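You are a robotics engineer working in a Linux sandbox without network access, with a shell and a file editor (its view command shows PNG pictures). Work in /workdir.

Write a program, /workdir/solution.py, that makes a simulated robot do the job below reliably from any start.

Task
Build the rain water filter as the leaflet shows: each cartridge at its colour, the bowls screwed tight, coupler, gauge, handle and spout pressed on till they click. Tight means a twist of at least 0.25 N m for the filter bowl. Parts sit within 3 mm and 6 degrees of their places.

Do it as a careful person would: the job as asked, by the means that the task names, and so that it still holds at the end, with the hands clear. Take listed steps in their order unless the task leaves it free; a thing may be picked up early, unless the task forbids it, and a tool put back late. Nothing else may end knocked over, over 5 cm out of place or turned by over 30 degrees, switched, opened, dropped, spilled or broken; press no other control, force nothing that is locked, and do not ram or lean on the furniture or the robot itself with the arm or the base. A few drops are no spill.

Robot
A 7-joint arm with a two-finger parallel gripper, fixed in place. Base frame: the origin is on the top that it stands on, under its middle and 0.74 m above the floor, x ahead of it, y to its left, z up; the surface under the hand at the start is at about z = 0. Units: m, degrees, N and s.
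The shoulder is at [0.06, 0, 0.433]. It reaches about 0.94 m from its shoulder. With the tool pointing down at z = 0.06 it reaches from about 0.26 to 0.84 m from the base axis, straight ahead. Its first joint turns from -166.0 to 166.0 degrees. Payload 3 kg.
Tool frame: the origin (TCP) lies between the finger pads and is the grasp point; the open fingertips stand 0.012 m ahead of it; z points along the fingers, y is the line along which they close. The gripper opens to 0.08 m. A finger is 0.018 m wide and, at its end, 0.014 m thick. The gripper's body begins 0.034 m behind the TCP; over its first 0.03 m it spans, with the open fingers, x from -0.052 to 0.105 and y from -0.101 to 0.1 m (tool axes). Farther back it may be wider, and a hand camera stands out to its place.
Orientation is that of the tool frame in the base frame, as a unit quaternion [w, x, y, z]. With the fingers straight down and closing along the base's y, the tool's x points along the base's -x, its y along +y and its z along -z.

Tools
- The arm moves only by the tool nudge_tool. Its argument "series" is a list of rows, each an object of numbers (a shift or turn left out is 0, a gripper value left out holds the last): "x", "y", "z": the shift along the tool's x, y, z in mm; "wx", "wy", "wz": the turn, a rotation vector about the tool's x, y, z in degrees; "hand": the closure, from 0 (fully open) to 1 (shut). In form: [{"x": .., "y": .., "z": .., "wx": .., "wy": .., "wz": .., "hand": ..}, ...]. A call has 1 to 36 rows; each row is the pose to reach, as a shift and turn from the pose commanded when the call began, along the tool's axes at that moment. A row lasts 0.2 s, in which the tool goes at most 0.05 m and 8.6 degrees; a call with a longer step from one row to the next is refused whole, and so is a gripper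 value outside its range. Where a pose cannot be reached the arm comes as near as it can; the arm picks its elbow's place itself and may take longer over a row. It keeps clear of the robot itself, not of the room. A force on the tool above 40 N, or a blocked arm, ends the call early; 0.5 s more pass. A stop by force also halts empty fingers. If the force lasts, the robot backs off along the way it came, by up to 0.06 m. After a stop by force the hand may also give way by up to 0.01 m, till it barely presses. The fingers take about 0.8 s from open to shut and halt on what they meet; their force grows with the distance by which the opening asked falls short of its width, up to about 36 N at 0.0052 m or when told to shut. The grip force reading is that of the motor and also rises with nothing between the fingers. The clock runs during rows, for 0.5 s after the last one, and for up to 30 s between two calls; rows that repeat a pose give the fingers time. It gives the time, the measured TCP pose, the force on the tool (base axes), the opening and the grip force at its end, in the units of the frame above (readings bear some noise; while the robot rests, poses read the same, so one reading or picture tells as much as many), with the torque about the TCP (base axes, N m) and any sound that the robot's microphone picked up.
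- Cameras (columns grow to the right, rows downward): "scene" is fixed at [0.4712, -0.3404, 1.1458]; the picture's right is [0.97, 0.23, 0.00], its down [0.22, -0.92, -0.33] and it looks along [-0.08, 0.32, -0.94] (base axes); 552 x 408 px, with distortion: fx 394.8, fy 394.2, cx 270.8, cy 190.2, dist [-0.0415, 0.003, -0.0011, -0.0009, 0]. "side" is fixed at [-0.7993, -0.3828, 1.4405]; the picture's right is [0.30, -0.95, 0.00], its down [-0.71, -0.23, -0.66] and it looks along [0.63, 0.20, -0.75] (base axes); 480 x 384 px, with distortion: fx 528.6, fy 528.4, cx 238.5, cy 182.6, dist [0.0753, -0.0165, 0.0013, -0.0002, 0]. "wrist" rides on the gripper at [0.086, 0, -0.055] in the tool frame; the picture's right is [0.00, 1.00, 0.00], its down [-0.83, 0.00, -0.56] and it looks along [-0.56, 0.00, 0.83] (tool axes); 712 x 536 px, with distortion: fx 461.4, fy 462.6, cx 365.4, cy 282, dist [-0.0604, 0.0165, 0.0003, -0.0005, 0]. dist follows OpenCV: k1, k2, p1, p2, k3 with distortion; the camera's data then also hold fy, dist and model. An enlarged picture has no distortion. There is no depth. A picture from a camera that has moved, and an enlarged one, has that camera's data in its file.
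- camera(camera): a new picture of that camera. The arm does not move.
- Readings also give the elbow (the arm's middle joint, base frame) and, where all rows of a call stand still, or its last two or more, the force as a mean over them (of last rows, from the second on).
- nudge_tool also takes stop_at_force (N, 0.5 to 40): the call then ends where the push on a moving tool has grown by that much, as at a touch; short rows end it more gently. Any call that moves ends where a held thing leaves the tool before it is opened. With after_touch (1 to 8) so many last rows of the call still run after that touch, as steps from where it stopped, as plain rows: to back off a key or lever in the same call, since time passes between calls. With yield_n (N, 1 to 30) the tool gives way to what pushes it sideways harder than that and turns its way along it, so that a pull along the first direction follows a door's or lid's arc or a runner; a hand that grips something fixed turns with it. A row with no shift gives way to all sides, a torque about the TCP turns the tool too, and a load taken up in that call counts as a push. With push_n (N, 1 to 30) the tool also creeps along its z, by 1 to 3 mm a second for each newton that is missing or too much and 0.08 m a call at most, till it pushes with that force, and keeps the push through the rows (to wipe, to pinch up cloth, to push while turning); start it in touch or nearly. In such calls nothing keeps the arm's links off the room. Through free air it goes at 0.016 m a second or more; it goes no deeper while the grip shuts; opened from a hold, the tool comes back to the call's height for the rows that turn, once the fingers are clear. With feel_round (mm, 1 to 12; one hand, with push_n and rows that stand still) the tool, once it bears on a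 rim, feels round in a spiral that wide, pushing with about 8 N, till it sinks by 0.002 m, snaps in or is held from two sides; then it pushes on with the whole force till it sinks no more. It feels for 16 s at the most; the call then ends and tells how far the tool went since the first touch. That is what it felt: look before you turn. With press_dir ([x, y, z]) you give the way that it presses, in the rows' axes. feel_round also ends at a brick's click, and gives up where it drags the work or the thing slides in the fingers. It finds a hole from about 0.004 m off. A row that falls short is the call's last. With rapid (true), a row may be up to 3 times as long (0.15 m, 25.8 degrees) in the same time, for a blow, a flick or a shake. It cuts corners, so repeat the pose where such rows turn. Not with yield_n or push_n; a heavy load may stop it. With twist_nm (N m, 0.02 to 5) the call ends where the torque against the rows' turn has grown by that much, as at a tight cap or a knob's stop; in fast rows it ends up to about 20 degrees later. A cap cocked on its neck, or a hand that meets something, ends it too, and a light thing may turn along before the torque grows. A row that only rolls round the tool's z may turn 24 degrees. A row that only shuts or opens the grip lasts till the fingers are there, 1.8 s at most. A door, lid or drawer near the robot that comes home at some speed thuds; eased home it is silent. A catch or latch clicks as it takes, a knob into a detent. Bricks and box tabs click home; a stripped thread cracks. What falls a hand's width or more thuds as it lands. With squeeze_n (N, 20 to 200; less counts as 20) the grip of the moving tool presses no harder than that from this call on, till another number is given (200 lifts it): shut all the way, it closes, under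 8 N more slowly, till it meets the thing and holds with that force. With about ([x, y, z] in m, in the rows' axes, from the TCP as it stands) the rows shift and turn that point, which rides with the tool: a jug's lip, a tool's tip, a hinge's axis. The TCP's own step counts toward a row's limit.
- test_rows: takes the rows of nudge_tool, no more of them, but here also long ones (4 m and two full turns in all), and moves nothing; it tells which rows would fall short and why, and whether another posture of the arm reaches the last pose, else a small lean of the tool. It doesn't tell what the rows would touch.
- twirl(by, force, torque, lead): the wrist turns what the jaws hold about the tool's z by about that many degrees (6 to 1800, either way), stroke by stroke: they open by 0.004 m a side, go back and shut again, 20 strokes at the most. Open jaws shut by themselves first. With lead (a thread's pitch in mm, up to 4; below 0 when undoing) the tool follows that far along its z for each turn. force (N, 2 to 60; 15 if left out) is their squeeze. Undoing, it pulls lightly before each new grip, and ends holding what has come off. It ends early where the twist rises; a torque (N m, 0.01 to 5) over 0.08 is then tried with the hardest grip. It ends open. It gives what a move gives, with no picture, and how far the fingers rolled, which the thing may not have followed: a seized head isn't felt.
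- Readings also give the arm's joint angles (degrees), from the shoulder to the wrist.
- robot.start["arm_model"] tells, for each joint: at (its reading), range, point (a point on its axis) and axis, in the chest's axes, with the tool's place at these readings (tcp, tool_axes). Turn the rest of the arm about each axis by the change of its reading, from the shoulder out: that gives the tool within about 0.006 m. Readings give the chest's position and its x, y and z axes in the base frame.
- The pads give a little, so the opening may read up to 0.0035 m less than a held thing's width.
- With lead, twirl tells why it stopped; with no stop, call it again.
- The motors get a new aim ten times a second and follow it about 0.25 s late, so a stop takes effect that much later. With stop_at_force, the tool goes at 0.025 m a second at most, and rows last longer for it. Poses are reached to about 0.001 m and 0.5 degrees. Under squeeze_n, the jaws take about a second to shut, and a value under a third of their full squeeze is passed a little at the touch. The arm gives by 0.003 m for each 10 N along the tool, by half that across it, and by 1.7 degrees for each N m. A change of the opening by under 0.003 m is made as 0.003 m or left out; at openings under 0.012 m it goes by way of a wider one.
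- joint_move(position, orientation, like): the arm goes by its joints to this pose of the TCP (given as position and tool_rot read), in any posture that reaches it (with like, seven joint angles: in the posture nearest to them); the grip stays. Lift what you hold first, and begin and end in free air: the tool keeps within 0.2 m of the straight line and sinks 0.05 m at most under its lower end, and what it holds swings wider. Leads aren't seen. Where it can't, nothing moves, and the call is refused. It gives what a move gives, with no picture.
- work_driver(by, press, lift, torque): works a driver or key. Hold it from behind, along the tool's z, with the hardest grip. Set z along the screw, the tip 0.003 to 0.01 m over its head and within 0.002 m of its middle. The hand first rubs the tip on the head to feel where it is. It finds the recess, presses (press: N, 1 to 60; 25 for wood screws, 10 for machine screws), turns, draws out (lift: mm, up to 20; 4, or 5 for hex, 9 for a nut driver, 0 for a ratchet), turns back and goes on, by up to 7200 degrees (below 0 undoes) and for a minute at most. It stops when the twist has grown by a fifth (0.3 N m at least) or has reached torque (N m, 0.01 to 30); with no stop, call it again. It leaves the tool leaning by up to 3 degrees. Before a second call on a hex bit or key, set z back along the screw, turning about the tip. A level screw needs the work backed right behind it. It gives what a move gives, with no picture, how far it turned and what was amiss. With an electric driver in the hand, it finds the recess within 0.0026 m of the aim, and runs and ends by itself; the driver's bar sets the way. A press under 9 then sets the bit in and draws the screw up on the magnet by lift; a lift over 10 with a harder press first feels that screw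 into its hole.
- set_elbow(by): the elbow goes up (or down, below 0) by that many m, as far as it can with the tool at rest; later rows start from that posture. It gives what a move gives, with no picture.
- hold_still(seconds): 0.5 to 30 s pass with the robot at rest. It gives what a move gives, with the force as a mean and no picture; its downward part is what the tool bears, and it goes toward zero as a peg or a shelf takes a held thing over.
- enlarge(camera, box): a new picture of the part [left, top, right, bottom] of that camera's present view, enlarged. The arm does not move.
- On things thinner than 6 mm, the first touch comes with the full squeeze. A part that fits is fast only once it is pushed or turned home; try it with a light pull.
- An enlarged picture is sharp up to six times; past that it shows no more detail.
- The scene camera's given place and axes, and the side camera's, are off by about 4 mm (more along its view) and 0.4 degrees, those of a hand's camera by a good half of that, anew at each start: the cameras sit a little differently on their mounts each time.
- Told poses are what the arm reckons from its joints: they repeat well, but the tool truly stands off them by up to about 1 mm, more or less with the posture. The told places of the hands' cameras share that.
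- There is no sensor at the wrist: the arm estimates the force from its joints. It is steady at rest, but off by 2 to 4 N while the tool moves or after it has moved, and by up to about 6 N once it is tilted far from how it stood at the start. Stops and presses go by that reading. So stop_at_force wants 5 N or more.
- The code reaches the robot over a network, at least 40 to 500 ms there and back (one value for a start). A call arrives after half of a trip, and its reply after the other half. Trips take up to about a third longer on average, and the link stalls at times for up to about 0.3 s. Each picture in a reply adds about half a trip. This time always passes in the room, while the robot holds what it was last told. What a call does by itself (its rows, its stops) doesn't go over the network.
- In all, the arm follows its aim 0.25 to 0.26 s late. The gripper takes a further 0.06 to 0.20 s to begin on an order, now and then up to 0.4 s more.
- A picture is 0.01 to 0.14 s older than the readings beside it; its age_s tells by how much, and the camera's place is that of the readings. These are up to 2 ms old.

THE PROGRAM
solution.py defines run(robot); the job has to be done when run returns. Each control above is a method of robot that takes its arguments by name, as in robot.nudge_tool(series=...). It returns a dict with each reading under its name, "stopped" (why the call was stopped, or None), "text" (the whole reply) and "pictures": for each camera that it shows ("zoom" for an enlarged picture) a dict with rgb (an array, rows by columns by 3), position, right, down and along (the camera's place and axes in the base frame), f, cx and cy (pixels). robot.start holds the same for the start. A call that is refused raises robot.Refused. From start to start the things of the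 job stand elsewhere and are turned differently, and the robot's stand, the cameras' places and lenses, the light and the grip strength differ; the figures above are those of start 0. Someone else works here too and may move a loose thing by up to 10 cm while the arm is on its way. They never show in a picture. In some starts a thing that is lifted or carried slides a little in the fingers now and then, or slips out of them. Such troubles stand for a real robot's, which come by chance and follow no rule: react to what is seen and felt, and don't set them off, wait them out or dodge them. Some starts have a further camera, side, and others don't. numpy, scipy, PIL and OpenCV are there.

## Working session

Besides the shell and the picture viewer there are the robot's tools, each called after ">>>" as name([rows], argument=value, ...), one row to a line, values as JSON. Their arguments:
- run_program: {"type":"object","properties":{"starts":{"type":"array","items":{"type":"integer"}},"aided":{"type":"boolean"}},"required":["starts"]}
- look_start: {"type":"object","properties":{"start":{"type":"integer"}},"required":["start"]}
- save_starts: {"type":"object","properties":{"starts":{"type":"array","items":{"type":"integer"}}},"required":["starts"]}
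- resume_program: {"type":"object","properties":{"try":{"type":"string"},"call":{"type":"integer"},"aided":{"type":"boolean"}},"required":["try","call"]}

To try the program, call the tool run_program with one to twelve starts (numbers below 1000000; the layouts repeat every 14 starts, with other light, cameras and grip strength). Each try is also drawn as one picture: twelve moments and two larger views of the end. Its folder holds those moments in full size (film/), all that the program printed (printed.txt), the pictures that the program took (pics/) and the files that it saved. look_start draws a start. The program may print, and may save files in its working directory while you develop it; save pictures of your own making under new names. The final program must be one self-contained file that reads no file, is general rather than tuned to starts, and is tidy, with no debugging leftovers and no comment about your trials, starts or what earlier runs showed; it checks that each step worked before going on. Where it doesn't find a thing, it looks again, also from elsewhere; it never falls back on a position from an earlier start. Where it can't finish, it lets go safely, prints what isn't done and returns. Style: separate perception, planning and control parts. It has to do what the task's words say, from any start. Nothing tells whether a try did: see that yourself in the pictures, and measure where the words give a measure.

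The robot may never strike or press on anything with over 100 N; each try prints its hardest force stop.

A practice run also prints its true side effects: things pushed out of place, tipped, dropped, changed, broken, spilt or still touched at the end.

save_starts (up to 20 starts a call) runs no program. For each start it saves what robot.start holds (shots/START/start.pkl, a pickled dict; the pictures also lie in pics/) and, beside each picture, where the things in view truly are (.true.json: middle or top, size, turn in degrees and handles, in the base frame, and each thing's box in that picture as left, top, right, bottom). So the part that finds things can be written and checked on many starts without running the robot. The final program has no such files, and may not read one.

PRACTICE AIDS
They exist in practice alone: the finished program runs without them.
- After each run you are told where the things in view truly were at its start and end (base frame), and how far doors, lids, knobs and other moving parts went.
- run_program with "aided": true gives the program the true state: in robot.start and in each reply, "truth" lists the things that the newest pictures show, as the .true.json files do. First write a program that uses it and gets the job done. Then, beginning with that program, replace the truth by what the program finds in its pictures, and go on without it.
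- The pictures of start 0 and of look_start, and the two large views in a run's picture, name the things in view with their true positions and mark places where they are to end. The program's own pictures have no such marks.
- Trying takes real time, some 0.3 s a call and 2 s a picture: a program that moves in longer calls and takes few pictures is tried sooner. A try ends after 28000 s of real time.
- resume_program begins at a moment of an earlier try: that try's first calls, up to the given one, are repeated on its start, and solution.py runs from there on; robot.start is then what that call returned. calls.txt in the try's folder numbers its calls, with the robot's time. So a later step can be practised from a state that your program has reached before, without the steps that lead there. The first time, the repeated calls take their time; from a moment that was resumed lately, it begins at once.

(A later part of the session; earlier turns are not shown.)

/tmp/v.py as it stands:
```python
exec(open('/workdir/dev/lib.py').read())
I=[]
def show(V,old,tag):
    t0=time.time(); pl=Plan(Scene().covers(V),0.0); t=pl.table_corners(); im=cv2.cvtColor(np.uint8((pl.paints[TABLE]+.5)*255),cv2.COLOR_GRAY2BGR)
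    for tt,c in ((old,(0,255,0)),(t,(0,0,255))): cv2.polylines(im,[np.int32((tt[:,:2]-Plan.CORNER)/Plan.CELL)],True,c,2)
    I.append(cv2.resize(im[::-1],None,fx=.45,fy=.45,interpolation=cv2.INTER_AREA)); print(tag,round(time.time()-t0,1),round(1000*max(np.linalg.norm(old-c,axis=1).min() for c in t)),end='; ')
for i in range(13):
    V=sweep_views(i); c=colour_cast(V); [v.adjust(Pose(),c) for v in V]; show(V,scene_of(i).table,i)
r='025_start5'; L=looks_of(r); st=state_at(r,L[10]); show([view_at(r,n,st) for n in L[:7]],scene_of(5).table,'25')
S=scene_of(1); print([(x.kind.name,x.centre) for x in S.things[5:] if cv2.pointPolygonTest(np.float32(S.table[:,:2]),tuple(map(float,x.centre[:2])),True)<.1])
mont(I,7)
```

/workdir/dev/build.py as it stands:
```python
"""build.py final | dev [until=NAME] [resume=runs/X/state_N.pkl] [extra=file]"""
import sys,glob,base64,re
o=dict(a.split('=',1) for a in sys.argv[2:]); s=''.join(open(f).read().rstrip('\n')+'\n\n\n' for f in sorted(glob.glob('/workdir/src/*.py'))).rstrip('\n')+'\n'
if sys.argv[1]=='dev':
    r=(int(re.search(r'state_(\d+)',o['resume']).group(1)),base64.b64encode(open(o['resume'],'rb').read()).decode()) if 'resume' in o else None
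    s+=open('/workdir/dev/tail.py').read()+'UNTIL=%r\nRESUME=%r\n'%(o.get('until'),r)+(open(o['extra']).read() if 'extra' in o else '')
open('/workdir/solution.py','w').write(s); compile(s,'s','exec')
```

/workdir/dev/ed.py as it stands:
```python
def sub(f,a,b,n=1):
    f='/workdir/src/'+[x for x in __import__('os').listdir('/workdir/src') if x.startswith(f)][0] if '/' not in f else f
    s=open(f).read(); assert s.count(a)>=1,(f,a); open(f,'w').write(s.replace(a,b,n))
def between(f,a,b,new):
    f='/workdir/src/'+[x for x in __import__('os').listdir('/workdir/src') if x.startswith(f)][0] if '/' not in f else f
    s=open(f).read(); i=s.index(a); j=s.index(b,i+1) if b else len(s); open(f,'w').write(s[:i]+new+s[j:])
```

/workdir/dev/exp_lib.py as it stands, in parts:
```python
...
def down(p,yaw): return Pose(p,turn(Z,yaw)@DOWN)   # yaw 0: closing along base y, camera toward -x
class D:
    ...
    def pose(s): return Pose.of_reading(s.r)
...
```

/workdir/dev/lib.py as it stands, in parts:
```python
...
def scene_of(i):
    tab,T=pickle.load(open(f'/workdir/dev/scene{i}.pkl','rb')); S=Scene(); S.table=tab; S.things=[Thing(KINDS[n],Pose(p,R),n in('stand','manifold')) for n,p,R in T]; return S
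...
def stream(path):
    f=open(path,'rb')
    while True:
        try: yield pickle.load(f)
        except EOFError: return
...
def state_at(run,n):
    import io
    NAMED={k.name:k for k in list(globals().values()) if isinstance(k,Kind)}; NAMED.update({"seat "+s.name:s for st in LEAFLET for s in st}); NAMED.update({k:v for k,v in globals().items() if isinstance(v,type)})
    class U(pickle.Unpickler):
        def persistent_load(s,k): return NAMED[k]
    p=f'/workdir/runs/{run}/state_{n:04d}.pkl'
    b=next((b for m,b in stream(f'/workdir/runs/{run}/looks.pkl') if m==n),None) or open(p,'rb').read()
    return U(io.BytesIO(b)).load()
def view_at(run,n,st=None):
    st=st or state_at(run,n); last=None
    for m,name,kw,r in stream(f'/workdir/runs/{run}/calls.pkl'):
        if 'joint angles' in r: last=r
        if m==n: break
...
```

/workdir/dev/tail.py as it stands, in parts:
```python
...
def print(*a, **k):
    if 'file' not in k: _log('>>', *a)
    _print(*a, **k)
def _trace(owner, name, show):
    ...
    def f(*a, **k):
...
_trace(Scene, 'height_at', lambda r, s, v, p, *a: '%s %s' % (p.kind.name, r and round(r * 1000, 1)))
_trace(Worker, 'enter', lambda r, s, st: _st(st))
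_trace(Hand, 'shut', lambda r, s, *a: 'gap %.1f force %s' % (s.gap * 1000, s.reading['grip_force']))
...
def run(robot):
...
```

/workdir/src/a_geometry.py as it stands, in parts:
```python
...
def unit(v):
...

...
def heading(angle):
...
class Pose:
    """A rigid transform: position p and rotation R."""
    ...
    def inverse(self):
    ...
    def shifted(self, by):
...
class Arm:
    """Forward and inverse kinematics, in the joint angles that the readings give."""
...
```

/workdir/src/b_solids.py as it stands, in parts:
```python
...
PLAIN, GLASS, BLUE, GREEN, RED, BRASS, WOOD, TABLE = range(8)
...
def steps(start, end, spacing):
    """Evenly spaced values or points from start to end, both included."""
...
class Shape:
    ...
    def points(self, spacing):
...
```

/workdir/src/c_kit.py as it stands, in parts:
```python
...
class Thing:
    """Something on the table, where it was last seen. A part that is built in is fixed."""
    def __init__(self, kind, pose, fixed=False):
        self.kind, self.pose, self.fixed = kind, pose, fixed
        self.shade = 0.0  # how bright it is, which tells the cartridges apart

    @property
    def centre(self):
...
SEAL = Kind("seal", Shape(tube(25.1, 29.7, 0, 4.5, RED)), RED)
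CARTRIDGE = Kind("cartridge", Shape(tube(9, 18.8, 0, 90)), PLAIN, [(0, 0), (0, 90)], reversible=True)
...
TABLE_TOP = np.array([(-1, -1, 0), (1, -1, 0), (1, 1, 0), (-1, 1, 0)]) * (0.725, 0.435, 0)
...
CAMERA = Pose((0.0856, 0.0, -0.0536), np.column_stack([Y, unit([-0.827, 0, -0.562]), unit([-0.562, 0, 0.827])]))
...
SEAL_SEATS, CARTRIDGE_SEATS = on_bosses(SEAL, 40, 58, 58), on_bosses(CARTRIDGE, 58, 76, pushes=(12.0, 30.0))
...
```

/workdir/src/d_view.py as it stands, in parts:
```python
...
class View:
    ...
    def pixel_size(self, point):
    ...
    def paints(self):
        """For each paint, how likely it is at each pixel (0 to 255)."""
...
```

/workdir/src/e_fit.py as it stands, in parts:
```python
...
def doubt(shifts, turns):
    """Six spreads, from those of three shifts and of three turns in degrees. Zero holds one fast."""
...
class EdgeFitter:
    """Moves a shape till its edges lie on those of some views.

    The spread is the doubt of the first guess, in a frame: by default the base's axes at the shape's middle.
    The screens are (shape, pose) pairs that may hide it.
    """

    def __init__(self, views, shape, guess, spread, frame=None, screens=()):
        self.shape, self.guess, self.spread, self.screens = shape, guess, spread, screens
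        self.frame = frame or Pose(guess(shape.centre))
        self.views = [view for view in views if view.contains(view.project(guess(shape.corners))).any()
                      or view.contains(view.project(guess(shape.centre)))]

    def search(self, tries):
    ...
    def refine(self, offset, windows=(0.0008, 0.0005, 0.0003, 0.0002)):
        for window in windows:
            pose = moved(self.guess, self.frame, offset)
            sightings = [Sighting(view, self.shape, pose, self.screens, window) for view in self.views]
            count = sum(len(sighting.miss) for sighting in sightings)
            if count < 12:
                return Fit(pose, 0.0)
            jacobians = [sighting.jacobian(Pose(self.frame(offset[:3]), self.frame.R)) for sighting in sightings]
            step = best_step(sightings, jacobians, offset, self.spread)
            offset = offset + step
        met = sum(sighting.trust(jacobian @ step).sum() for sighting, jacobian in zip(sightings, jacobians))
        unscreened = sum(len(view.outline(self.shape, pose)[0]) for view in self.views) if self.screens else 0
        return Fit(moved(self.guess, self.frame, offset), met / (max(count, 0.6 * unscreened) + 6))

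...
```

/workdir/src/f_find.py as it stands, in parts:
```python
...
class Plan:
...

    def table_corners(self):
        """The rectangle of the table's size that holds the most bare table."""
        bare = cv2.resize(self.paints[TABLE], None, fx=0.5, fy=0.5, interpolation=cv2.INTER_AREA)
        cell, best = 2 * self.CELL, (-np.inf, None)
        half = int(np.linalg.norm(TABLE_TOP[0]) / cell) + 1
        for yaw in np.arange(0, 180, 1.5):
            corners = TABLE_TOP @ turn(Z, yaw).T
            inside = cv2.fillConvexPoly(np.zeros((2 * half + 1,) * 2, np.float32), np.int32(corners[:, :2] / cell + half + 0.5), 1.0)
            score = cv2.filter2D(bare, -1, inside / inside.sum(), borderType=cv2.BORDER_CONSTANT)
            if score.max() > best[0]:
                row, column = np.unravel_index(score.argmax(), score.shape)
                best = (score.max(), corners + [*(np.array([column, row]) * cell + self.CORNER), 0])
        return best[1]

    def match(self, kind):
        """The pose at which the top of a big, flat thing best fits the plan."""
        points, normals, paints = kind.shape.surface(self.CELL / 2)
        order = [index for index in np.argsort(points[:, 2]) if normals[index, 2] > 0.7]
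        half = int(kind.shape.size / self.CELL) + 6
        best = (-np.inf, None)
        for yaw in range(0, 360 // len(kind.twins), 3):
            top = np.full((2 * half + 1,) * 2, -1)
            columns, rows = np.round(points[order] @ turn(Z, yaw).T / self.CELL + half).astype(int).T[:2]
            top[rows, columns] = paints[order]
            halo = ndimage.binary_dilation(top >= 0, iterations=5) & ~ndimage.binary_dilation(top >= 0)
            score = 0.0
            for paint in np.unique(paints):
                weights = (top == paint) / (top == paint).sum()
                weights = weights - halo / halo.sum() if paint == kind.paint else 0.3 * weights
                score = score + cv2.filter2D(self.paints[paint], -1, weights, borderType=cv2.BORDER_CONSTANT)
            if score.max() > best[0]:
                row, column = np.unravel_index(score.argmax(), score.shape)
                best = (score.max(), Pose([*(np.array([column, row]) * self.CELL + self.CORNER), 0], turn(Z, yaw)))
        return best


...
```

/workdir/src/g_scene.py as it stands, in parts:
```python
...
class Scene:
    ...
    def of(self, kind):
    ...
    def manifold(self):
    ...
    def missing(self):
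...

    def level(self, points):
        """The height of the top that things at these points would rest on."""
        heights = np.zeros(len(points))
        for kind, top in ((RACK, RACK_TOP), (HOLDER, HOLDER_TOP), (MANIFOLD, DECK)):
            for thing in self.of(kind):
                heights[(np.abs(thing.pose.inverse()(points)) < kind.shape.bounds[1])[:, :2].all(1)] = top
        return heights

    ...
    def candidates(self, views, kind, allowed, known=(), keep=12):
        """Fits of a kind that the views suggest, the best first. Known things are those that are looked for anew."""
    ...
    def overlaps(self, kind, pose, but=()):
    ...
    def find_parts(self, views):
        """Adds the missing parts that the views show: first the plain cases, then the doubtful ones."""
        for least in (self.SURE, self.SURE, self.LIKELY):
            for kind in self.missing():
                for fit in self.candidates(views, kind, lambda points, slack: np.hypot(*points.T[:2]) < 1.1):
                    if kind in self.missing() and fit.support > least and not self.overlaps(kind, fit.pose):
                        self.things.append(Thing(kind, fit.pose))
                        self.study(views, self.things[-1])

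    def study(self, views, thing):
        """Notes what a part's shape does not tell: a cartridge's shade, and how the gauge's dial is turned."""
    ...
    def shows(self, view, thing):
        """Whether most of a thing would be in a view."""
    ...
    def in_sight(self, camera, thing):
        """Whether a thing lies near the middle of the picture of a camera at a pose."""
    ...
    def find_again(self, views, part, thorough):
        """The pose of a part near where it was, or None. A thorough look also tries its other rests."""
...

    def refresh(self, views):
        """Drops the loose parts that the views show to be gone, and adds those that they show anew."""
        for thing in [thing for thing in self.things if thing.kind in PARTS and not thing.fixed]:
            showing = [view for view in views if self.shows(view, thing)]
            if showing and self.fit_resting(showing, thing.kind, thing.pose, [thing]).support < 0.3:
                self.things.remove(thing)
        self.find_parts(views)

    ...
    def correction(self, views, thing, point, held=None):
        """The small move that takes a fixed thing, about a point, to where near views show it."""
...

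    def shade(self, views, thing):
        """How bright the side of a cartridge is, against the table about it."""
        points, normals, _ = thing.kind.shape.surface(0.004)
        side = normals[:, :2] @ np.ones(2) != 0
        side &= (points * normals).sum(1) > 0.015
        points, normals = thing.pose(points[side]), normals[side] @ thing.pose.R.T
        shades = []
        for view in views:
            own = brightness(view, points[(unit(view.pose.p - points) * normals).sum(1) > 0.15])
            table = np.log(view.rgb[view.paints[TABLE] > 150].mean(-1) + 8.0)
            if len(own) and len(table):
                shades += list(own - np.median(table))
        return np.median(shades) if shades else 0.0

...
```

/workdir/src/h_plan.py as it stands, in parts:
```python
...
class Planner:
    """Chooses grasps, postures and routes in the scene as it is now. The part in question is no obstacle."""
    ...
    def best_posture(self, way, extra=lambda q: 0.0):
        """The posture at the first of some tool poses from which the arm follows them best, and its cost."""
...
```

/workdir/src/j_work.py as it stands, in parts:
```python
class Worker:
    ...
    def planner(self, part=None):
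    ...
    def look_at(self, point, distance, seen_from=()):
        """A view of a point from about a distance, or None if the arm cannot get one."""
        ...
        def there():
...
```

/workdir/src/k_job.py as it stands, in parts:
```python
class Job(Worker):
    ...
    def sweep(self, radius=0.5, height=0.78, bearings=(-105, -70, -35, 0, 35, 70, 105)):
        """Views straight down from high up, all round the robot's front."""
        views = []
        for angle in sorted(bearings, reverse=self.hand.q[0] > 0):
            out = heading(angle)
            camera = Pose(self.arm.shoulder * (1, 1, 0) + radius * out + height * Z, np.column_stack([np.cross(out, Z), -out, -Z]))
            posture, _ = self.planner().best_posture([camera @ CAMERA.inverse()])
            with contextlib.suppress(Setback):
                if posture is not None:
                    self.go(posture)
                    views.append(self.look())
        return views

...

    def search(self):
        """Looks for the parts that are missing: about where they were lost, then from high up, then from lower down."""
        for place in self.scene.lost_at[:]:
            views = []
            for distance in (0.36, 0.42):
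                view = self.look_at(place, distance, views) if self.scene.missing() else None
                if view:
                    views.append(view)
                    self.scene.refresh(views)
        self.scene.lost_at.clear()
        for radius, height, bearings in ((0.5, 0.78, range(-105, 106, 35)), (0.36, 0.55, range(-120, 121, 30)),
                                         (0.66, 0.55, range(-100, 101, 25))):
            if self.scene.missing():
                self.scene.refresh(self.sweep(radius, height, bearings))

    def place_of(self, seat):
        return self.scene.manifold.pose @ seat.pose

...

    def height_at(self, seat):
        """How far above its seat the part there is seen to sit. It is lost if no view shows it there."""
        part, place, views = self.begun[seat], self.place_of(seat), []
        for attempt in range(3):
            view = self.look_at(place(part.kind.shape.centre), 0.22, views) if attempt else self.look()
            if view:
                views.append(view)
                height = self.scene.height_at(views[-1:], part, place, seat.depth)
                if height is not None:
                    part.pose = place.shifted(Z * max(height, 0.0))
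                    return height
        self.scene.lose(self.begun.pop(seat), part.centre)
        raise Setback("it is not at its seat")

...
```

View /tmp/m.png

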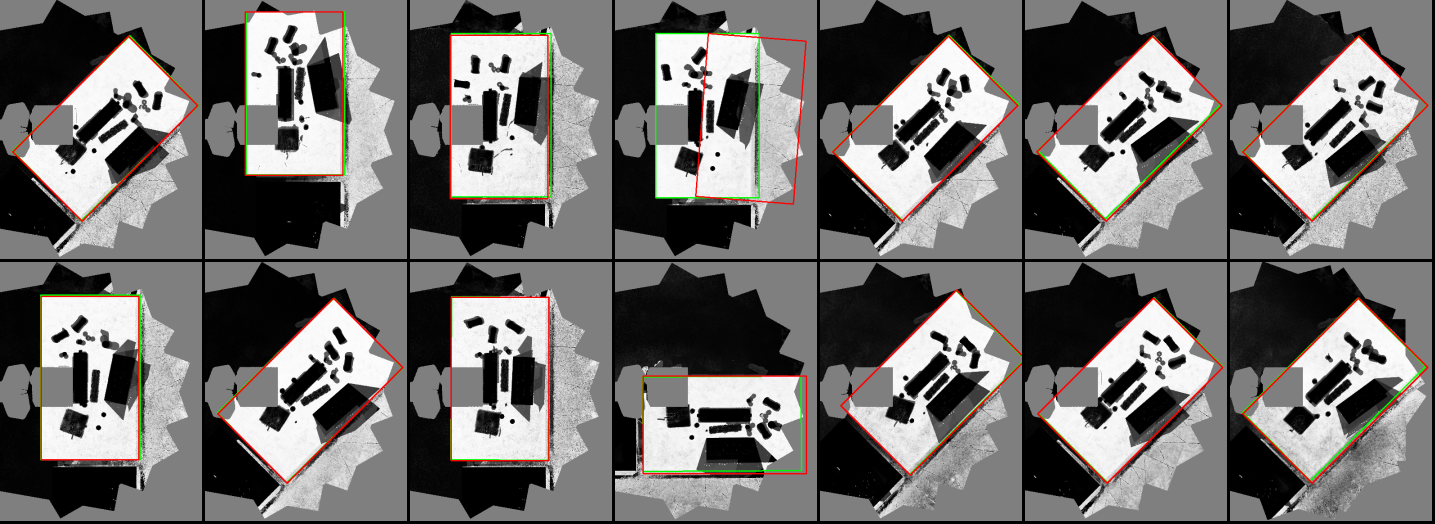

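```bash
cd /workdir && python - <<'E'
exec(open('/workdir/dev/ed.py').read())
between('f','    def table_corners','    def match','''    def table_corners(self):
        """The rectangle of the table's size that has the robot's base well inside and holds the most bare table."""
        bare = cv2.resize(self.paints[TABLE], None, fx=0.5, fy=0.5, interpolation=cv2.INTER_AREA)
        cell, best = 2 * self.CELL, (-np.inf, None)
        middles = np.dstack([*np.indices(bare.shape)[::-1] * cell + self.CORNER[:, None, None], 0 * bare])
        half = int(np.linalg.norm(TABLE_TOP[0]) / cell) + 1
        for R in (turn(Z, yaw) for yaw in np.arange(0, 180, 1.5)):
            outline = np.int32((TABLE_TOP @ R.T)[:, :2] / cell + half + 0.5)
            inside = cv2.fillConvexPoly(np.zeros((2 * half + 1,) * 2, np.float32), outline, 1.0)
            score = cv2.filter2D(bare, -1, inside / inside.sum(), borderType=cv2.BORDER_CONSTANT)
            score[(np.abs(middles @ R) > TABLE_TOP[2] - 0.11)[..., :2].any(-1)] = -1.0
            if score.max() > best[0]:
                best = (score.max(), TABLE_TOP @ R.T + middles.reshape(-1, 3)[score.argmax()])
        return best[1]

''')
sub('g','''    def level(self, points):''','''    def on_table(self, points, slack):
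        """Which points lie over the table, clear of its edge and near enough to matter."""
        local = (points - self.table.mean(0)) @ unit(self.table[[1, 3]] - self.table[0]).T
        return (np.abs(local) < TABLE_TOP[2, :2] - 0.01 + slack).all(1) & (np.hypot(*points.T[:2]) < 1.1)

    def level(self, points):''')
sub('g','''                for fit in self.candidates(views, kind, lambda points, slack: np.hypot(*points.T[:2]) < 1.1):
                    if kind in self.missing() and fit.support > least and not self.overlaps(kind, fit.pose):
                        self.things.append(Thing(kind, fit.pose))
''','''                for fit in self.candidates(views, kind, self.on_table):
                    if kind in self.missing() and fit.support > least and not self.overlaps(kind, fit.pose):
                        self.things.append(Thing(kind, fit.pose))
                        self.things[-1].doubtful = fit.support < self.SURE + 0.05 or kind is CARTRIDGE
''')
sub('c','''        self.shade = 0.0  # how bright it is, which tells the cartridges apart
''','''        self.shade = 0.0  # how bright it is, which tells the cartridges apart
        self.doubtful = False  # whether it wants a look from near by
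''')
sub('k','''        """Looks for the parts that are missing: about where they were lost, then from high up, then from lower down."""
''','''        """Looks for the parts that are missing: about where they were lost, then from high up, then from lower down."""
        self.confirm()
''')
sub('k','''                    self.scene.refresh(views)
        self.scene.lost_at.clear()
''','''                    self.scene.refresh(views)
            self.confirm()
        self.scene.lost_at.clear()
''')
sub('k','''                self.scene.refresh(self.sweep(radius, height, bearings))
''','''                self.scene.refresh(self.sweep(radius, height, bearings))
                self.confirm()
''')
sub('k','''    def search(self):''','''    def confirm(self):
        """Looks from near by at the parts that far views have left in doubt, and drops those that are not there."""
        for part in [thing for thing in self.scene.things if thing.doubtful]:
            view = self.look_at(part.centre, 0.27) if part.doubtful else None
            for thing in [thing for thing in self.scene.things if view and thing.doubtful]:
                if thing is part or (self.scene.in_sight(view.pose, thing) and view.pixel_size(thing.centre) < 0.0008):
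                    self.scene.confirm(view, thing)

    def search(self):''')
sub('g','''    def refresh(self, views):''','''    def confirm(self, view, part):
        """Keeps or drops a doubtful part by a near view of its place."""
        if self.shows(view, part):
            pose, part.doubtful = self.find_again([view], part, True), False
            if pose is None:
                self.things.remove(part)
            else:
                part.pose = pose
                self.study([view], part)

    def refresh(self, views):''')
between('g','    def height_at(','    def shade(','''    def height_at(self, view, part, place, depth):
        """How far above its place a view shows a part to sit, or None if it is not there."""
        place = self.correction([view], self.manifold, place.p) @ place
        screens = [(shape, pose.shifted(-0.0015 * Z)) for shape, pose in self.screens(place.p, [part])]
        spread = doubt((0.0005, 0.0005, 0.002), (1.0, 1.0, 0 if part.kind.round else 3))
        fits = [EdgeFitter([view], part.kind.shape, place.shifted(Z * height), spread, screens=screens, least_seen=0.25).run(300)
                for height in steps(0, depth, 0.006)]
        heights = [float((fit.pose(part.kind.shape.centre) - place(part.kind.shape.centre))[2]) for fit in fits]
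        support, height = max(((fit.support, height) for fit, height in zip(fits, heights)),
                              key=lambda pair: pair[0] - 4 * abs(pair[1]))
        return height if support > self.LIKELY else None

''')
sub('k','self.scene.height_at(views[-1:], part','self.scene.height_at(view, part')
sub('e','''    The screens are (shape, pose) pairs that may hide it.
''','''    The screens are (shape, pose) pairs that may hide it; with less than a share of it seen, its support drops.
''')
sub('e','frame=None, screens=()):\n        self.shape, self.guess, self.spread, self.screens = shape, guess, spread, screens\n','frame=None, screens=(), least_seen=0.6):\n        self.shape, self.guess, self.spread, self.screens, self.least_seen = shape, guess, spread, screens, least_seen\n')
sub('e','max(count, 0.6 * unscreened)','max(count, self.least_seen * unscreened)')
sub('/workdir/dev/tail.py',"_trace(Worker, 'enter'","_trace(Scene, 'study', lambda r, s, v, t: '%s %s doubt %s shade %.2f' % (t.kind.name, (t.centre * 1000).round(), t.doubtful, t.shade))\n_trace(Worker, 'enter'")
E
sed -i 's/^S=scene_of(1).*$//' /tmp/v.py; OMP_NUM_THREADS=1 python /tmp/v.py; cat > /tmp/v2.py <<'E'
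exec(open('/workdir/dev/lib.py').read())
r='025_start5'
for n,k in ((138,2),(161,2),(184,1),(209,1),(254,0),(256,0),(258,0)):
    st=state_at(r,n); v=view_at(r,n,st); S=st['scene']; place=S.manifold.pose@SEAL_SEATS[k].pose; part=st['begun'][SEAL_SEATS[k]]
    print(n,S.height_at(v,part,place,.018))
st=state_at(r,138); v=view_at(r,138,st); S=st['scene']; print('empty',S.height_at(v,S.of(SEAL)[0],S.manifold.pose@SEAL_SEATS[1].pose,.018))
E
OMP_NUM_THREADS=1 python /tmp/v2.py; grep -c refused runs/025_start5/log.txt; python - <<'E'
import pickle,numpy as np
np.set_printoptions(suppress=True,linewidth=200,precision=0)
exec(open('/workdir/dev/lib.py').read()); np.set_printoptions(precision=0)
q=None
for n,name,kw,r in stream('/workdir/runs/025_start5/calls.pkl'):
    if 'refused' in r and n<135: print(n,q,'->',np.array(kw['like']),np.array(kw['position'])*1000)
    if 'joint angles' in r: q=np.array(r['joint angles'])
E
```

```text
0 1.2 13; 1 1.0 13; 2 1.1 29; 3 1.0 46; 4 1.1 11; 5 1.0 22; 6 1.1 11; 7 1.0 14; 8 1.1 9; 9 0.9 7; 10 1.1 51; 11 1.0 6; 12 1.1 8; 25 1.1 26; 138 0.013548925126075459
161 -0.0014038257599671838
184 0.011512471303592606
209 -0.0017331890729199648
254 -0.0014743944098404987
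256 -0.0016323165861753045
258 -0.0014207156186372555
empty None
18
77 [ -25.   66.  111.  152.  -72.   74. -133.] -> [  -8.   92.  135.  171.  -70.   75. -133.] [-100.  277.  458.]
79 [ -17.   78.  123.  162.  -71.   74. -133.] -> [  -8.   92.  135.  171.  -70.   75. -133.] [-100.  277.  458.]
81 [ -13.   85.  129.  166.  -70.   74. -133.] -> [  -8.   92.  135.  171.  -70.   75. -133.] [-100.  277.  458.]
82 [ -13.   85.  129.  166.  -70.   74. -133.] -> [  -8.   92.  135.  171.  -70.   75. -133.] [-100.  277.  458.]
84 [ -10.   88.  132.  168.  -70.   74. -133.] -> [  -8.   92.  135.  171.  -70.   75. -133.] [-100.  277.  458.]
85 [ -10.   88.  132.  168.  -70.   74. -133.] -> [  -9.   90.  134.  170.  -70.   74. -133.] [-92. 287. 453.]
87 [  -8.   88.  129.  167.  -70.   75. -133.] -> [  -8.   92.  135.  171.  -70.   75. -133.] [-100.  277.  458.]
88 [  -8.   88.  129.  167.  -70.   75. -133.] -> [  -8.   90.  132.  169.  -70.   75. -133.] [-95. 289. 447.]
90 [  -8.   88.  131.  168.  -70.   74. -133.] -> [  -8.   90.  132.  169.  -70.   75. -133.] [-95. 289. 447.]
```

```bash
cd /workdir && python - <<'E'
exec(open('/workdir/dev/ed.py').read())
sub('k','''            posture, _ = self.planner().best_posture([camera @ CAMERA.inverse()])
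            with contextlib.suppress(Setback):
                if posture is not None:
''','''            posture, cost = self.planner().best_posture([camera @ CAMERA.inverse()])
            with contextlib.suppress(Setback):
                if cost < 1.6:
''')
E
cat > /tmp/v.py <<'E'
exec(open('/workdir/dev/lib.py').read())
st=pickle.load(open('/workdir/shots/5/start.pkl','rb')); A=Arm(st); P=Planner(A,scene_of(5))
for radius,height,B in ((0.5,0.78,range(-105,106,35)),(0.42, 0.7, (-120, -85, -50, -15, 15, 50, 85, 120)),(0.36,0.55,range(-120,121,30)),(0.66,0.55,range(-100,101,25))):
    o=[]
    for a in B:
        out=heading(a); cam=Pose(A.shoulder*(1,1,0)+radius*out+height*Z,np.column_stack([np.cross(out,Z),-out,-Z])); o.append(round(float(P.best_posture([cam@CAMERA.inverse()])[1]),1))
    print(radius,o)
E
OMP_NUM_THREADS=1 python /tmp/v.py; python dev/build.py dev until=strainer
```

```text
0.5 [0.0, 0.0, 0.1, 0.0, 0.0, 0.0, 0.4]
0.42 [0.4, 0.4, 0.9, 0.7, 0.4, 0.4, 0.4, 2.1]
0.36 [inf, inf, 4.9, 3.1, 3.1, 3.2, 3.1, 3.1, 3.1]
0.66 [0.2, 0.2, 0.2, 0.2, 0.2, 0.2, 0.2, 0.2, 0.2]
```

```bash
cd /workdir && python - <<'E'
exec(open('/workdir/dev/ed.py').read())
between('k','    def search(self):','    def place_of','''    def search_about(self, place, distances):
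        views = []
        for distance in distances:
            view = self.look_at(place, distance, views) if self.scene.missing() else None
            if view:
                views.append(view)
                self.scene.refresh(views)
        self.confirm()

    def search(self):
        """Looks for the parts that are missing: about where they were lost, then from high up, then place by place."""
        self.confirm()
        while self.scene.lost_at:
            self.search_about(self.scene.lost_at.pop(), (0.36, 0.42))
        if self.scene.missing():
            self.scene.refresh(self.sweep())
            self.confirm()
        places = np.array([self.arm.shoulder * (1, 1, 0) + radius * heading(angle)
                           for radius, step in ((0.25, 45), (-0.5, -30), (0.75, 22)) for angle in range(-180, 180, step)
                           or range(180, -180, step)])
        for place in places[self.scene.on_table(places, 0.0)]:
            self.search_about(place, (0.42,))

''')
sub('k','''                           for radius, step in ((0.25, 45), (-0.5, -30), (0.75, 22)) for angle in range(-180, 180, step)
                           or range(180, -180, step)])''','''                           for radius, step in ((0.25, 45), (0.5, 30), (0.75, 22)) for angle in range(-135, 136, step)])''')
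sub('k','if cost < 1.6:','if cost < 2.0:')
E
python dev/build.py dev until=strainer
```

```text
(no output)
```

>>> run_program(starts=[5])

```text
start 5: the program ran to its end; ended at 1437 s after 633 calls; force stops 1, the hardest at 50 N; side effects: none; picture: runs/026_start5/film.png
truly, at the start (base frame, m): bowl seal middle [0.527, 0.055, 0.018], turned -139.0 degrees; mesh cartridge middle [0.584, 0.287, 0.045], turned -158.0 degrees; cartridge plug middle [0.253, 0.089, 0.014], turned -51.0 degrees; bowl seal middle [0.456, -0.008, 0.018], turned -139.0 degrees; sediment cartridge middle [0.613, 0.202, 0.045], turned 117.0 degrees; cartridge plug middle [0.369, -0.202, 0.014], turned -10.0 degrees; bowl seal middle [0.384, -0.071, 0.018], turned -139.0 degrees; carbon cartridge middle [0.377, 0.299, 0.045], turned -43.0 degrees; cartridge plug middle [0.271, -0.223, 0.014], turned 158.0 degrees; filter bowl middle [0.575, 0.441, 0.029], turned 138.0 degrees; filter bowl middle [0.697, 0.362, 0.065], turned -141.0 degrees; filter bowl middle [0.8, 0.289, 0.029], turned -19.0 degrees; hose coupler middle [0.206, -0.243, 0.062], turned -132.0 degrees; pressure gauge middle [0.119, -0.247, 0.028], turned -132.0 degrees; tap handle middle [0.077, -0.293, 0.041], turned -132.0 degrees; swan neck spout middle [0.103, -0.357, 0.085], turned -42.0 degrees
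truly, at the end (base frame, m): bowl seal middle [0.445, 0.141, 0.042], turned -28.0 degrees; mesh cartridge middle [0.446, 0.141, 0.103], turned 170.0 degrees; cartridge plug middle [0.312, 0.007, 0.152], turned 139.0 degrees; bowl seal middle [0.378, 0.075, 0.042], turned 39.0 degrees; sediment cartridge middle [0.378, 0.074, 0.103], turned 159.0 degrees; cartridge plug middle [0.377, 0.074, 0.152], turned 16.0 degrees; bowl seal middle [0.31, 0.006, 0.042], turned 154.0 degrees; carbon cartridge middle [0.311, 0.007, 0.103], turned -65.0 degrees; cartridge plug middle [0.446, 0.142, 0.152], turned 157.0 degrees; filter bowl middle [0.311, 0.007, 0.11], turned 131.0 degrees; filter bowl middle [0.378, 0.074, 0.11], turned -141.0 degrees; filter bowl middle [0.445, 0.142, 0.11], turned 167.0 degrees; hose coupler middle [0.206, -0.243, 0.062], turned -132.0 degrees; pressure gauge middle [0.119, -0.247, 0.028], turned -132.0 degrees; tap handle middle [0.077, -0.293, 0.041], turned -132.0 degrees; swan neck spout middle [0.103, -0.357, 0.085], turned -42.0 degrees
2 None [0.0, 0.29, -0.03] [ 16.6 -21.5  -2.8] [0.3126 0.0044 0.1568] []
shut [-0.08, -0.04, 0.19] [-1.4 -1.1  1. ] [0.3118 0.008  0.1581]
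stroke 1138 stopped in row 20: the torque grew by the amount asked; the commanded pose is now the measured one [0.92, -0.66, -0.96] [-5.1 -2.  -0.1] [0.3113 0.0065 0.1569] []
shut [0.09, 0.11, 0.03] [-0.7 -0.8  1.5] [0.3781 0.0741 0.1581]
stroke 150 None [0.28, -0.26, 0.2] [-9.8  0.5 19.8] [0.378  0.074  0.1566] []
shut [0.43, -0.08, 0.03] [-4.   1.2  1.8] [0.3784 0.0745 0.1581]
stroke 300 None [-0.12, 0.55, 0.05] [  6.4   5.  -16.9] [0.3781 0.0737 0.1565] []
shut [0.06, 0.19, 0.14] [-2.9  1.5  2. ] [0.3788 0.0749 0.1584]
stroke 450 None [0.61, -0.32, 0.24] [-11.2   1.9   8.5] [0.3783 0.0732 0.1567] []
shut [0.14, 0.33, -0.02] [-5.4  1.6  3.9] [0.3789 0.075  0.1583]
stroke 600 None [0.06, 0.63, 0.04] [-9.2 -0.4 13.2] [0.3781 0.0731 0.1571] []
shut [0.3, 0.28, 0.11] [-4.3  4.3  2.4] [0.3794 0.0763 0.1575]
stroke 751 None [-0.37, 0.5, 0.17] [-4.3 -2.   0.3] [0.3783 0.0716 0.1565] []
shut [-0.79, -0.94, 0.08] [-6.2  7.1 -0.3] [0.3793 0.0764 0.1586]
stroke 901 None [-0.21, 0.32, 0.16] [-4.1 -3.8  4.6] [0.3781 0.0717 0.1572] []
shut [0.54, 0.47, 0.21] [-3.3  0.4  1.8] [0.3794 0.0764 0.1578]
stroke 905 stopped in row 3: the torque grew by the amount asked; the commanded pose is now the measured one [1.08, 1.06, -0.12] [ 6.1 -1.6 -3. ] [0.3796 0.0762 0.1576] []
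shut [-0.09, 0.06, 0.19] [0.3 0.  0.3] [0.4457 0.1414 0.1577]
stroke 150 None [0.09, 0.34, 0.08] [-0.6 -0.8  1. ] [0.4453 0.1411 0.1566] []
shut [0.08, 0.2, 0.36] [ 0.6 -0.2  1.5] [0.4455 0.1411 0.1583]
stroke 300 None [0.03, 0.14, 0.27] [0.7 0.4 1.5] [0.4454 0.1412 0.1573] []
shut [0.01, 0.09, 0.07] [ 0.5  0.2 -0.4] [0.4465 0.1412 0.1573]
stroke 450 None [0.1, 0.02, 0.08] [-2.1 -2.5  0.7] [0.4445 0.1408 0.1562] []
shut [0.09, -0.13, 0.08] [-0.8 -1.1 -0.6] [0.446  0.1412 0.1578]
stroke 600 None [0.06, 0.03, 0.06] [-4.1 -0.4  1.2] [0.4446 0.1409 0.1565] []
shut [-0.05, 0.21, 0.14] [ 1.9 -3.7 -0.1] [0.4458 0.1412 0.158 ]
stroke 750 None [0.97, 0.29, 0.11] [-1.1 -2.6  0.2] [0.445  0.1411 0.1566] []
shut [-0.63, 0.03, 0.16] [-1.  -1.8  0.7] [0.4465 0.1411 0.1579]
stroke 899 None [0.38, 0.35, 0.12] [-4.4 -1.7  1.1] [0.4444 0.141  0.1568] []
shut [-0.98, 0.19, -0.01] [-0.4 -6.5  1. ] [0.4467 0.141  0.1583]
stroke 903 stopped in row 3: the torque grew by the amount asked; the commanded pose is now the measured one [0.65, -0.46, -0.22] [-4.3 -0.1  0.8] [0.4462 0.141  0.1584] []
```

```bash
cd /workdir; ls runs/026_start5/*.pkl | xargs -n1 basename | tr '\n' ' '; grep -v "stroke\|shut \[\|correction\|STOP.*changed by\|shut gap 5[0-9]" runs/026_start5/log.txt | awk '/===== cartridge/{p=1} p' | cut -c1-135 | head -150
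```

```text
calls.pkl looks.pkl state_0000.pkl state_0069.pkl state_0121.pkl state_0168.pkl state_0213.pkl state_0240.pkl state_0264.pkl state_0288.pkl state_0328.pkl state_0360.pkl state_0415.pkl state_0497.pkl state_0560.pkl state_0633.pkl  213  328 ===== cartridge 3
 217  333 enter cost 0.4 tilt 30 w 38 pitch 30 p [378. 299.  73.] q [ 42.  25.   0. 127.   3.  59.   3.]
 218  334 find_again cartridge [377.4 299.   -2.1] d [-1.  -0.5  0.1] tilt 0
 220  336 find_again cartridge [377.5 299.1  -2.2] d [ 0.1  0.1 -0.1] tilt 0
 222  339 shut gap 37.2 force 42.8
 227  347 enter cost 0.4 tilt 30 w 38 pitch 30 p [312.   7. 133.] q [  6.  -6.  -2. 163.  -7.  53.  -5.]
 228  348 fit_held cartridge 0.52 d [-0.5 -0.  -0.5] [ 0.  -0.6  0. ]
 230  353 fit_held cartridge 0.52 d [ 0.7 -0.3 -0.3] [ 0.1 -0.1  0. ]
 235  364 press limit 12.0 load [-3.4  0.9 12. ] over floor 5.8
 240  369 height_at cartridge -1.5
 240  369 ===== cartridge 2
 242  372 enter cost 0.3 tilt 15 w 38 pitch 15 p [613. 201.  75.] q [  13.   34.    5.  112.   15.   43. -133.]
 243  373 find_again cartridge [613.2 201.4  -0.8] d [ 0.7 -0.  -0.9] tilt 0
 245  376 find_again cartridge [613.  201.6  -0.9] d [-0.2  0.2 -0.1] tilt 0
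 247  378 shut gap 37.5 force 43.2
 252  387 enter cost 0.2 tilt 15 w 38 pitch 15 p [379.  74. 133.] q [   1.   -3.   11.  159.    6.   39. -173.]
 253  388 fit_held cartridge 0.70 d [ 0.5  0.1 -0.1] [ 0.1 -0.6 -0. ]
 255  393 fit_held cartridge 0.70 d [-1.1  0.2  0.4] [-0.1 -0.   0. ]
 259  403 press limit 12.0 load [-1.2  0.1 12.9] over floor 5.3
 264  409 height_at cartridge -1.6
 264  409 ===== cartridge 1
 266  412 enter cost 0.0 tilt 0 w 38 pitch 0 p [584. 287.  75.] q [ 28.  33.   1. 116.  -1.  31. -49.]
 267  413 find_again cartridge [585.1 288.7  -2.9] d [ 1.1  1.7 -2.4] tilt 0
 269  415 find_again cartridge [585.2 289.6  -2.8] d [0.1 0.9 0.2] tilt 0
 271  418 shut gap 37.8 force 43.3
 276  425 enter cost 0.0 tilt 0 w 38 pitch 0 p [446. 141. 133.] q [ 21.   3.  -1. 154.   0.  22. -25.]
 277  426 fit_held cartridge 0.65 d [ 1.5 -0.3 -1.3] [-0.1  1.1  0. ]
 279  431 fit_held cartridge 0.72 d [0.2 0.2 0.3] [-0.   0.5 -0. ]
 283  442 press limit 12.0 load [ 0.7 -0.8 13.3] over floor 4.8
 288  449 height_at cartridge -2.6
 288  449 ===== plug 3
 294  454 enter cost 2.3 tilt 15 w 14 pitch 15 p [253.  89.  29.] q [  20.   23.    1.  162. -143.   20.   11.]
 295  456 find_again plug [253.8  88.7   0.7] d [ 0.1 -0.3  0. ] tilt 0
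 297  458 find_again plug [253.8  88.8   0. ] d [-0.   0.2 -0.7] tilt 0
 299  461 shut gap 12.7 force 42.9
 308  475 enter cost 1.6 tilt 15 w 14 pitch 15 p [312.   7. 166.] q [113.  79. -99. 165.  70.  93. -37.]
 309  476 fit_held plug 0.62 d [-1.   0.1  0.6] [-0. -0. -0.]
 311  481 fit_held plug 0.74 d [ 0.2  0.1 -0.4] [0.1 0.9 0. ]
 313  484 fit_held plug 0.71 d [-0.  0. -0.] [-0.1  0.1 -0. ]
 315  487 fit_held plug 0.72 d [0.2 0.  0.3] [ 0.1 -0.1  0. ]
 323  503 press limit 30.0 load [-0.8  1.  31.4] over floor 6.9
 328  515 height_at plug 1.1
 328  515 ===== plug 2
 334  522 enter cost 0.2 tilt 15 w 14 pitch 15 p [ 370. -202.   29.] q [-27.  11.  -6. 151.  -1.  33.  -5.]
 335  524 find_again plug [ 368.7 -201.7    1.5] d [-0.7 -0.5  0.8] tilt 0
 337  528 find_again plug [ 368.6 -202.     0.5] d [-0.1 -0.3 -1. ] tilt 0
 339  531 shut gap 12.6 force 43.5
 343  539 enter cost 0.2 tilt 15 w 14 pitch 15 p [379.  74. 166.] q [  4.  -9.   8. 159.   6.  45.   7.]
 344  540 fit_held plug 0.62 d [-1.4  0.4  1. ] [-0.2 -0.2 -0. ]
 346  545 fit_held plug 0.64 d [-0.3 -0.7  0.1] [-0. -0. -0.]
 354  564 press limit 30.0 load [-4.   1.5 28.7] over floor 5.1
 360  577 height_at plug -0.9
 360  577 ===== plug 1
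 366  584 enter cost 1.8 tilt 0 w 14 pitch 0 p [ 272. -222.   27.] q [  41.   21.  -69.  165.   70.   21. -141.]
 367  585 find_again plug [ 270.7 -223.5    1.1] d [-1.1 -1.1  0.7] tilt 0
 369  588 find_again plug [ 270.4 -223.7    0.5] d [-0.3 -0.2 -0.6] tilt 0
 371  591 shut gap 12.9 force 43.2
 377  604 enter cost 0.0 tilt 0 w 14 pitch 0 p [446. 141. 164.] q [ 19.  -2.   1. 154.   0.  28. -25.]
 378  605 fit_held plug 0.67 d [-1.2  0.1  0.7] [ 0.1 -0.8  0. ]
 380  610 fit_held plug 0.63 d [-0.2  0.   0. ] [-0.1 -0.5 -0. ]
 382  612 fit_held plug 0.60 d [ 0.  -0.4  0.1] [-0. -0.  0.]
 384  615 fit_held plug 0.59 d [-0.3  0.1 -0.1] [0.1 0.  0. ]
 392  630 press limit 30.0 load [-3.4 -1.  30.2] over floor 8.5
 394  634 press limit 36.0 load [-4.1 -1.5 37.6] over floor 8.5
 400  647 height_at plug 0.1
 402  648 enter cost 0.0 tilt 0 w 14 pitch 0 p [446. 141. 164.] q [ 19.  -2.   1. 154.   0.  28. -25.]
 405  653 shut gap 12.9 force 42.6
 410  661 press limit 30.0 load [-6.4 -2.6 29.9] over floor 5.6
 415  671 height_at plug -0.4
 415  671 ===== bowl 3
 419  676 enter cost 0.3 tilt 15 w 59 pitch 75 p [540. 474.  29.] q [ 48.  43.  -0.  96. -22.  43. -73.]
 420  677 find_again bowl [623.5 398.2  29.6] d [ 0.5  1.1 -0.3] tilt 90
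 422  681 find_again bowl [623.7 397.6  29.1] d [ 0.3 -0.6 -0.5] tilt 90
 430  697 enter cost 2.0 tilt 75 w 59 pitch 75 p [312.   7. 165.] q [  -7.    8.  -12.  142.   25.  103. -169.]
 431  698 fit_held bowl 0.67 d [-0.1  0.1  0.4] [-0.  -0.4  0.1]
 433  705 fit_held bowl 0.69 d [-0.1  0.   0.2] [-0.  -0.3  0.1]
 437  713 press limit 8.0 load [-0.3 -3.   4.4] over floor 7.1
 443  723 height_at bowl None
 446  726 height_at bowl 7.3
 449  746 enter cost 4.1 tilt 30 w 59 pitch 30 p [312.   7. 158.] q [  1. -14.  11. 166. -17.  54. -21.]
 492  875 nudge_tool STOP stopped in row 1: the force on the tool passed its limit at 50 N (the  None F [-1.4, -1.1, 1.0] p [0.3118, 0.
 493  882 nudge_tool STOP stopped in row 20: the torque grew by the amount asked; the commanded  None F [-5.1, -2.0, -0.1] p [0.3113, 0
 497  889 height_at bowl 0.5
 497  889 ===== bowl 2
 501  895 enter cost 0.1 tilt 15 w 59 pitch 15 p [697. 362. 115.] q [  29.   44.    1.   95.   -0.   27. -181.]
 502  896 find_again bowl [698.6 362.    1.1] d [ 1.  -0.2 -0.2] tilt 0
 504  899 find_again bowl [698.1 361.8   0.8] d [-0.5 -0.2 -0.3] tilt 0
 512  917 enter cost 0.3 tilt 15 w 59 pitch 15 p [379.  75. 166.] q [ 12. -19.   3. 157.  -4.  56. -13.]
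 513  919 fit_held bowl 0.51 d [-2.  -0.4 -0.2] [ 0.3 -1.2  0.1]
 515  931 fit_held bowl 0.52 d [ 0.8 -0.1  0.4] [-0.1  1.9 -0. ]
 517  935 fit_held bowl 0.54 d [ 0.5 -0.  -0.1] [-0.1  0.  -0. ]
 521  944 press limit 8.0 load [0.5 0.5 9.8] over floor 6.7
 525  951 height_at bowl 3.8
 528  957 enter cost 2.1 tilt 0 w 59 pitch 0 p [379.  74. 158.] q [  9. -14.   5. 169.   3.  25. -49.]
 556 1050 nudge_tool STOP stopped in row 3: the torque grew by the amount asked; the commanded p None F [6.1, -1.6, -3.0] p [0.3796, 0.
 560 1056 height_at bowl -1.1
 560 1056 ===== bowl 1
 564 1060 enter cost 1.1 tilt 15 w 59 pitch 90 p [802. 287.  30.] q [  10.   61.   14.   65.    1.   46. -145.]
 565 1061 find_again bowl [741.5 308.4  30.4] d [ 3.1 -0.9 -0.2] tilt 90
 567 1064 find_again bowl [741.3 308.8  29.5] d [-0.2  0.3 -0.9] tilt 90
 575 1084 enter cost 2.6 tilt 90 w 59 pitch 90 p [446. 141. 119.] q [ 11.  48.   1.  90.  15. 130.  11.]
 576 1085 fit_held bowl 0.39 d [-3.2  0.2 -5.1] [ 0.  -2.7 -0.3]
 578 1092 fit_held bowl 0.35 d [ 0.2 -1.  -0.2] [-0.  -0.1  0.6]
 580 1096 fit_held bowl 0.35 d [ 0.1  0.3 -1.1] [ 0.  -0.6 -0.2]
 585 1104 press limit 8.0 load [-0.5  0.2  7.5] over floor 3.3
 586 1109 nudge_tool STOP stopped in row 3: it sank and bears again, or is held from two sides;  None F [-3.8, -1.8, -5.8] p [0.4458, 0
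 589 1113 press limit 8.0 load [-0.2 -0.3 13.5] over floor 5.4
 594 1120 height_at bowl None
 598 1125 height_at bowl 7.0
 601 1129 enter cost 1.6 tilt 0 w 59 pitch 0 p [446. 141. 158.] q [  18.   -1.    2.  154.    0.   27. -145.]
 629 1199 nudge_tool STOP stopped in row 3: the torque grew by the amount asked; the commanded p None F [-4.3, -0.1, 0.8] p [0.4462, 0.
 633 1203 height_at bowl -1.5
 633 1203 ===== strainer
 633 1203 end
```

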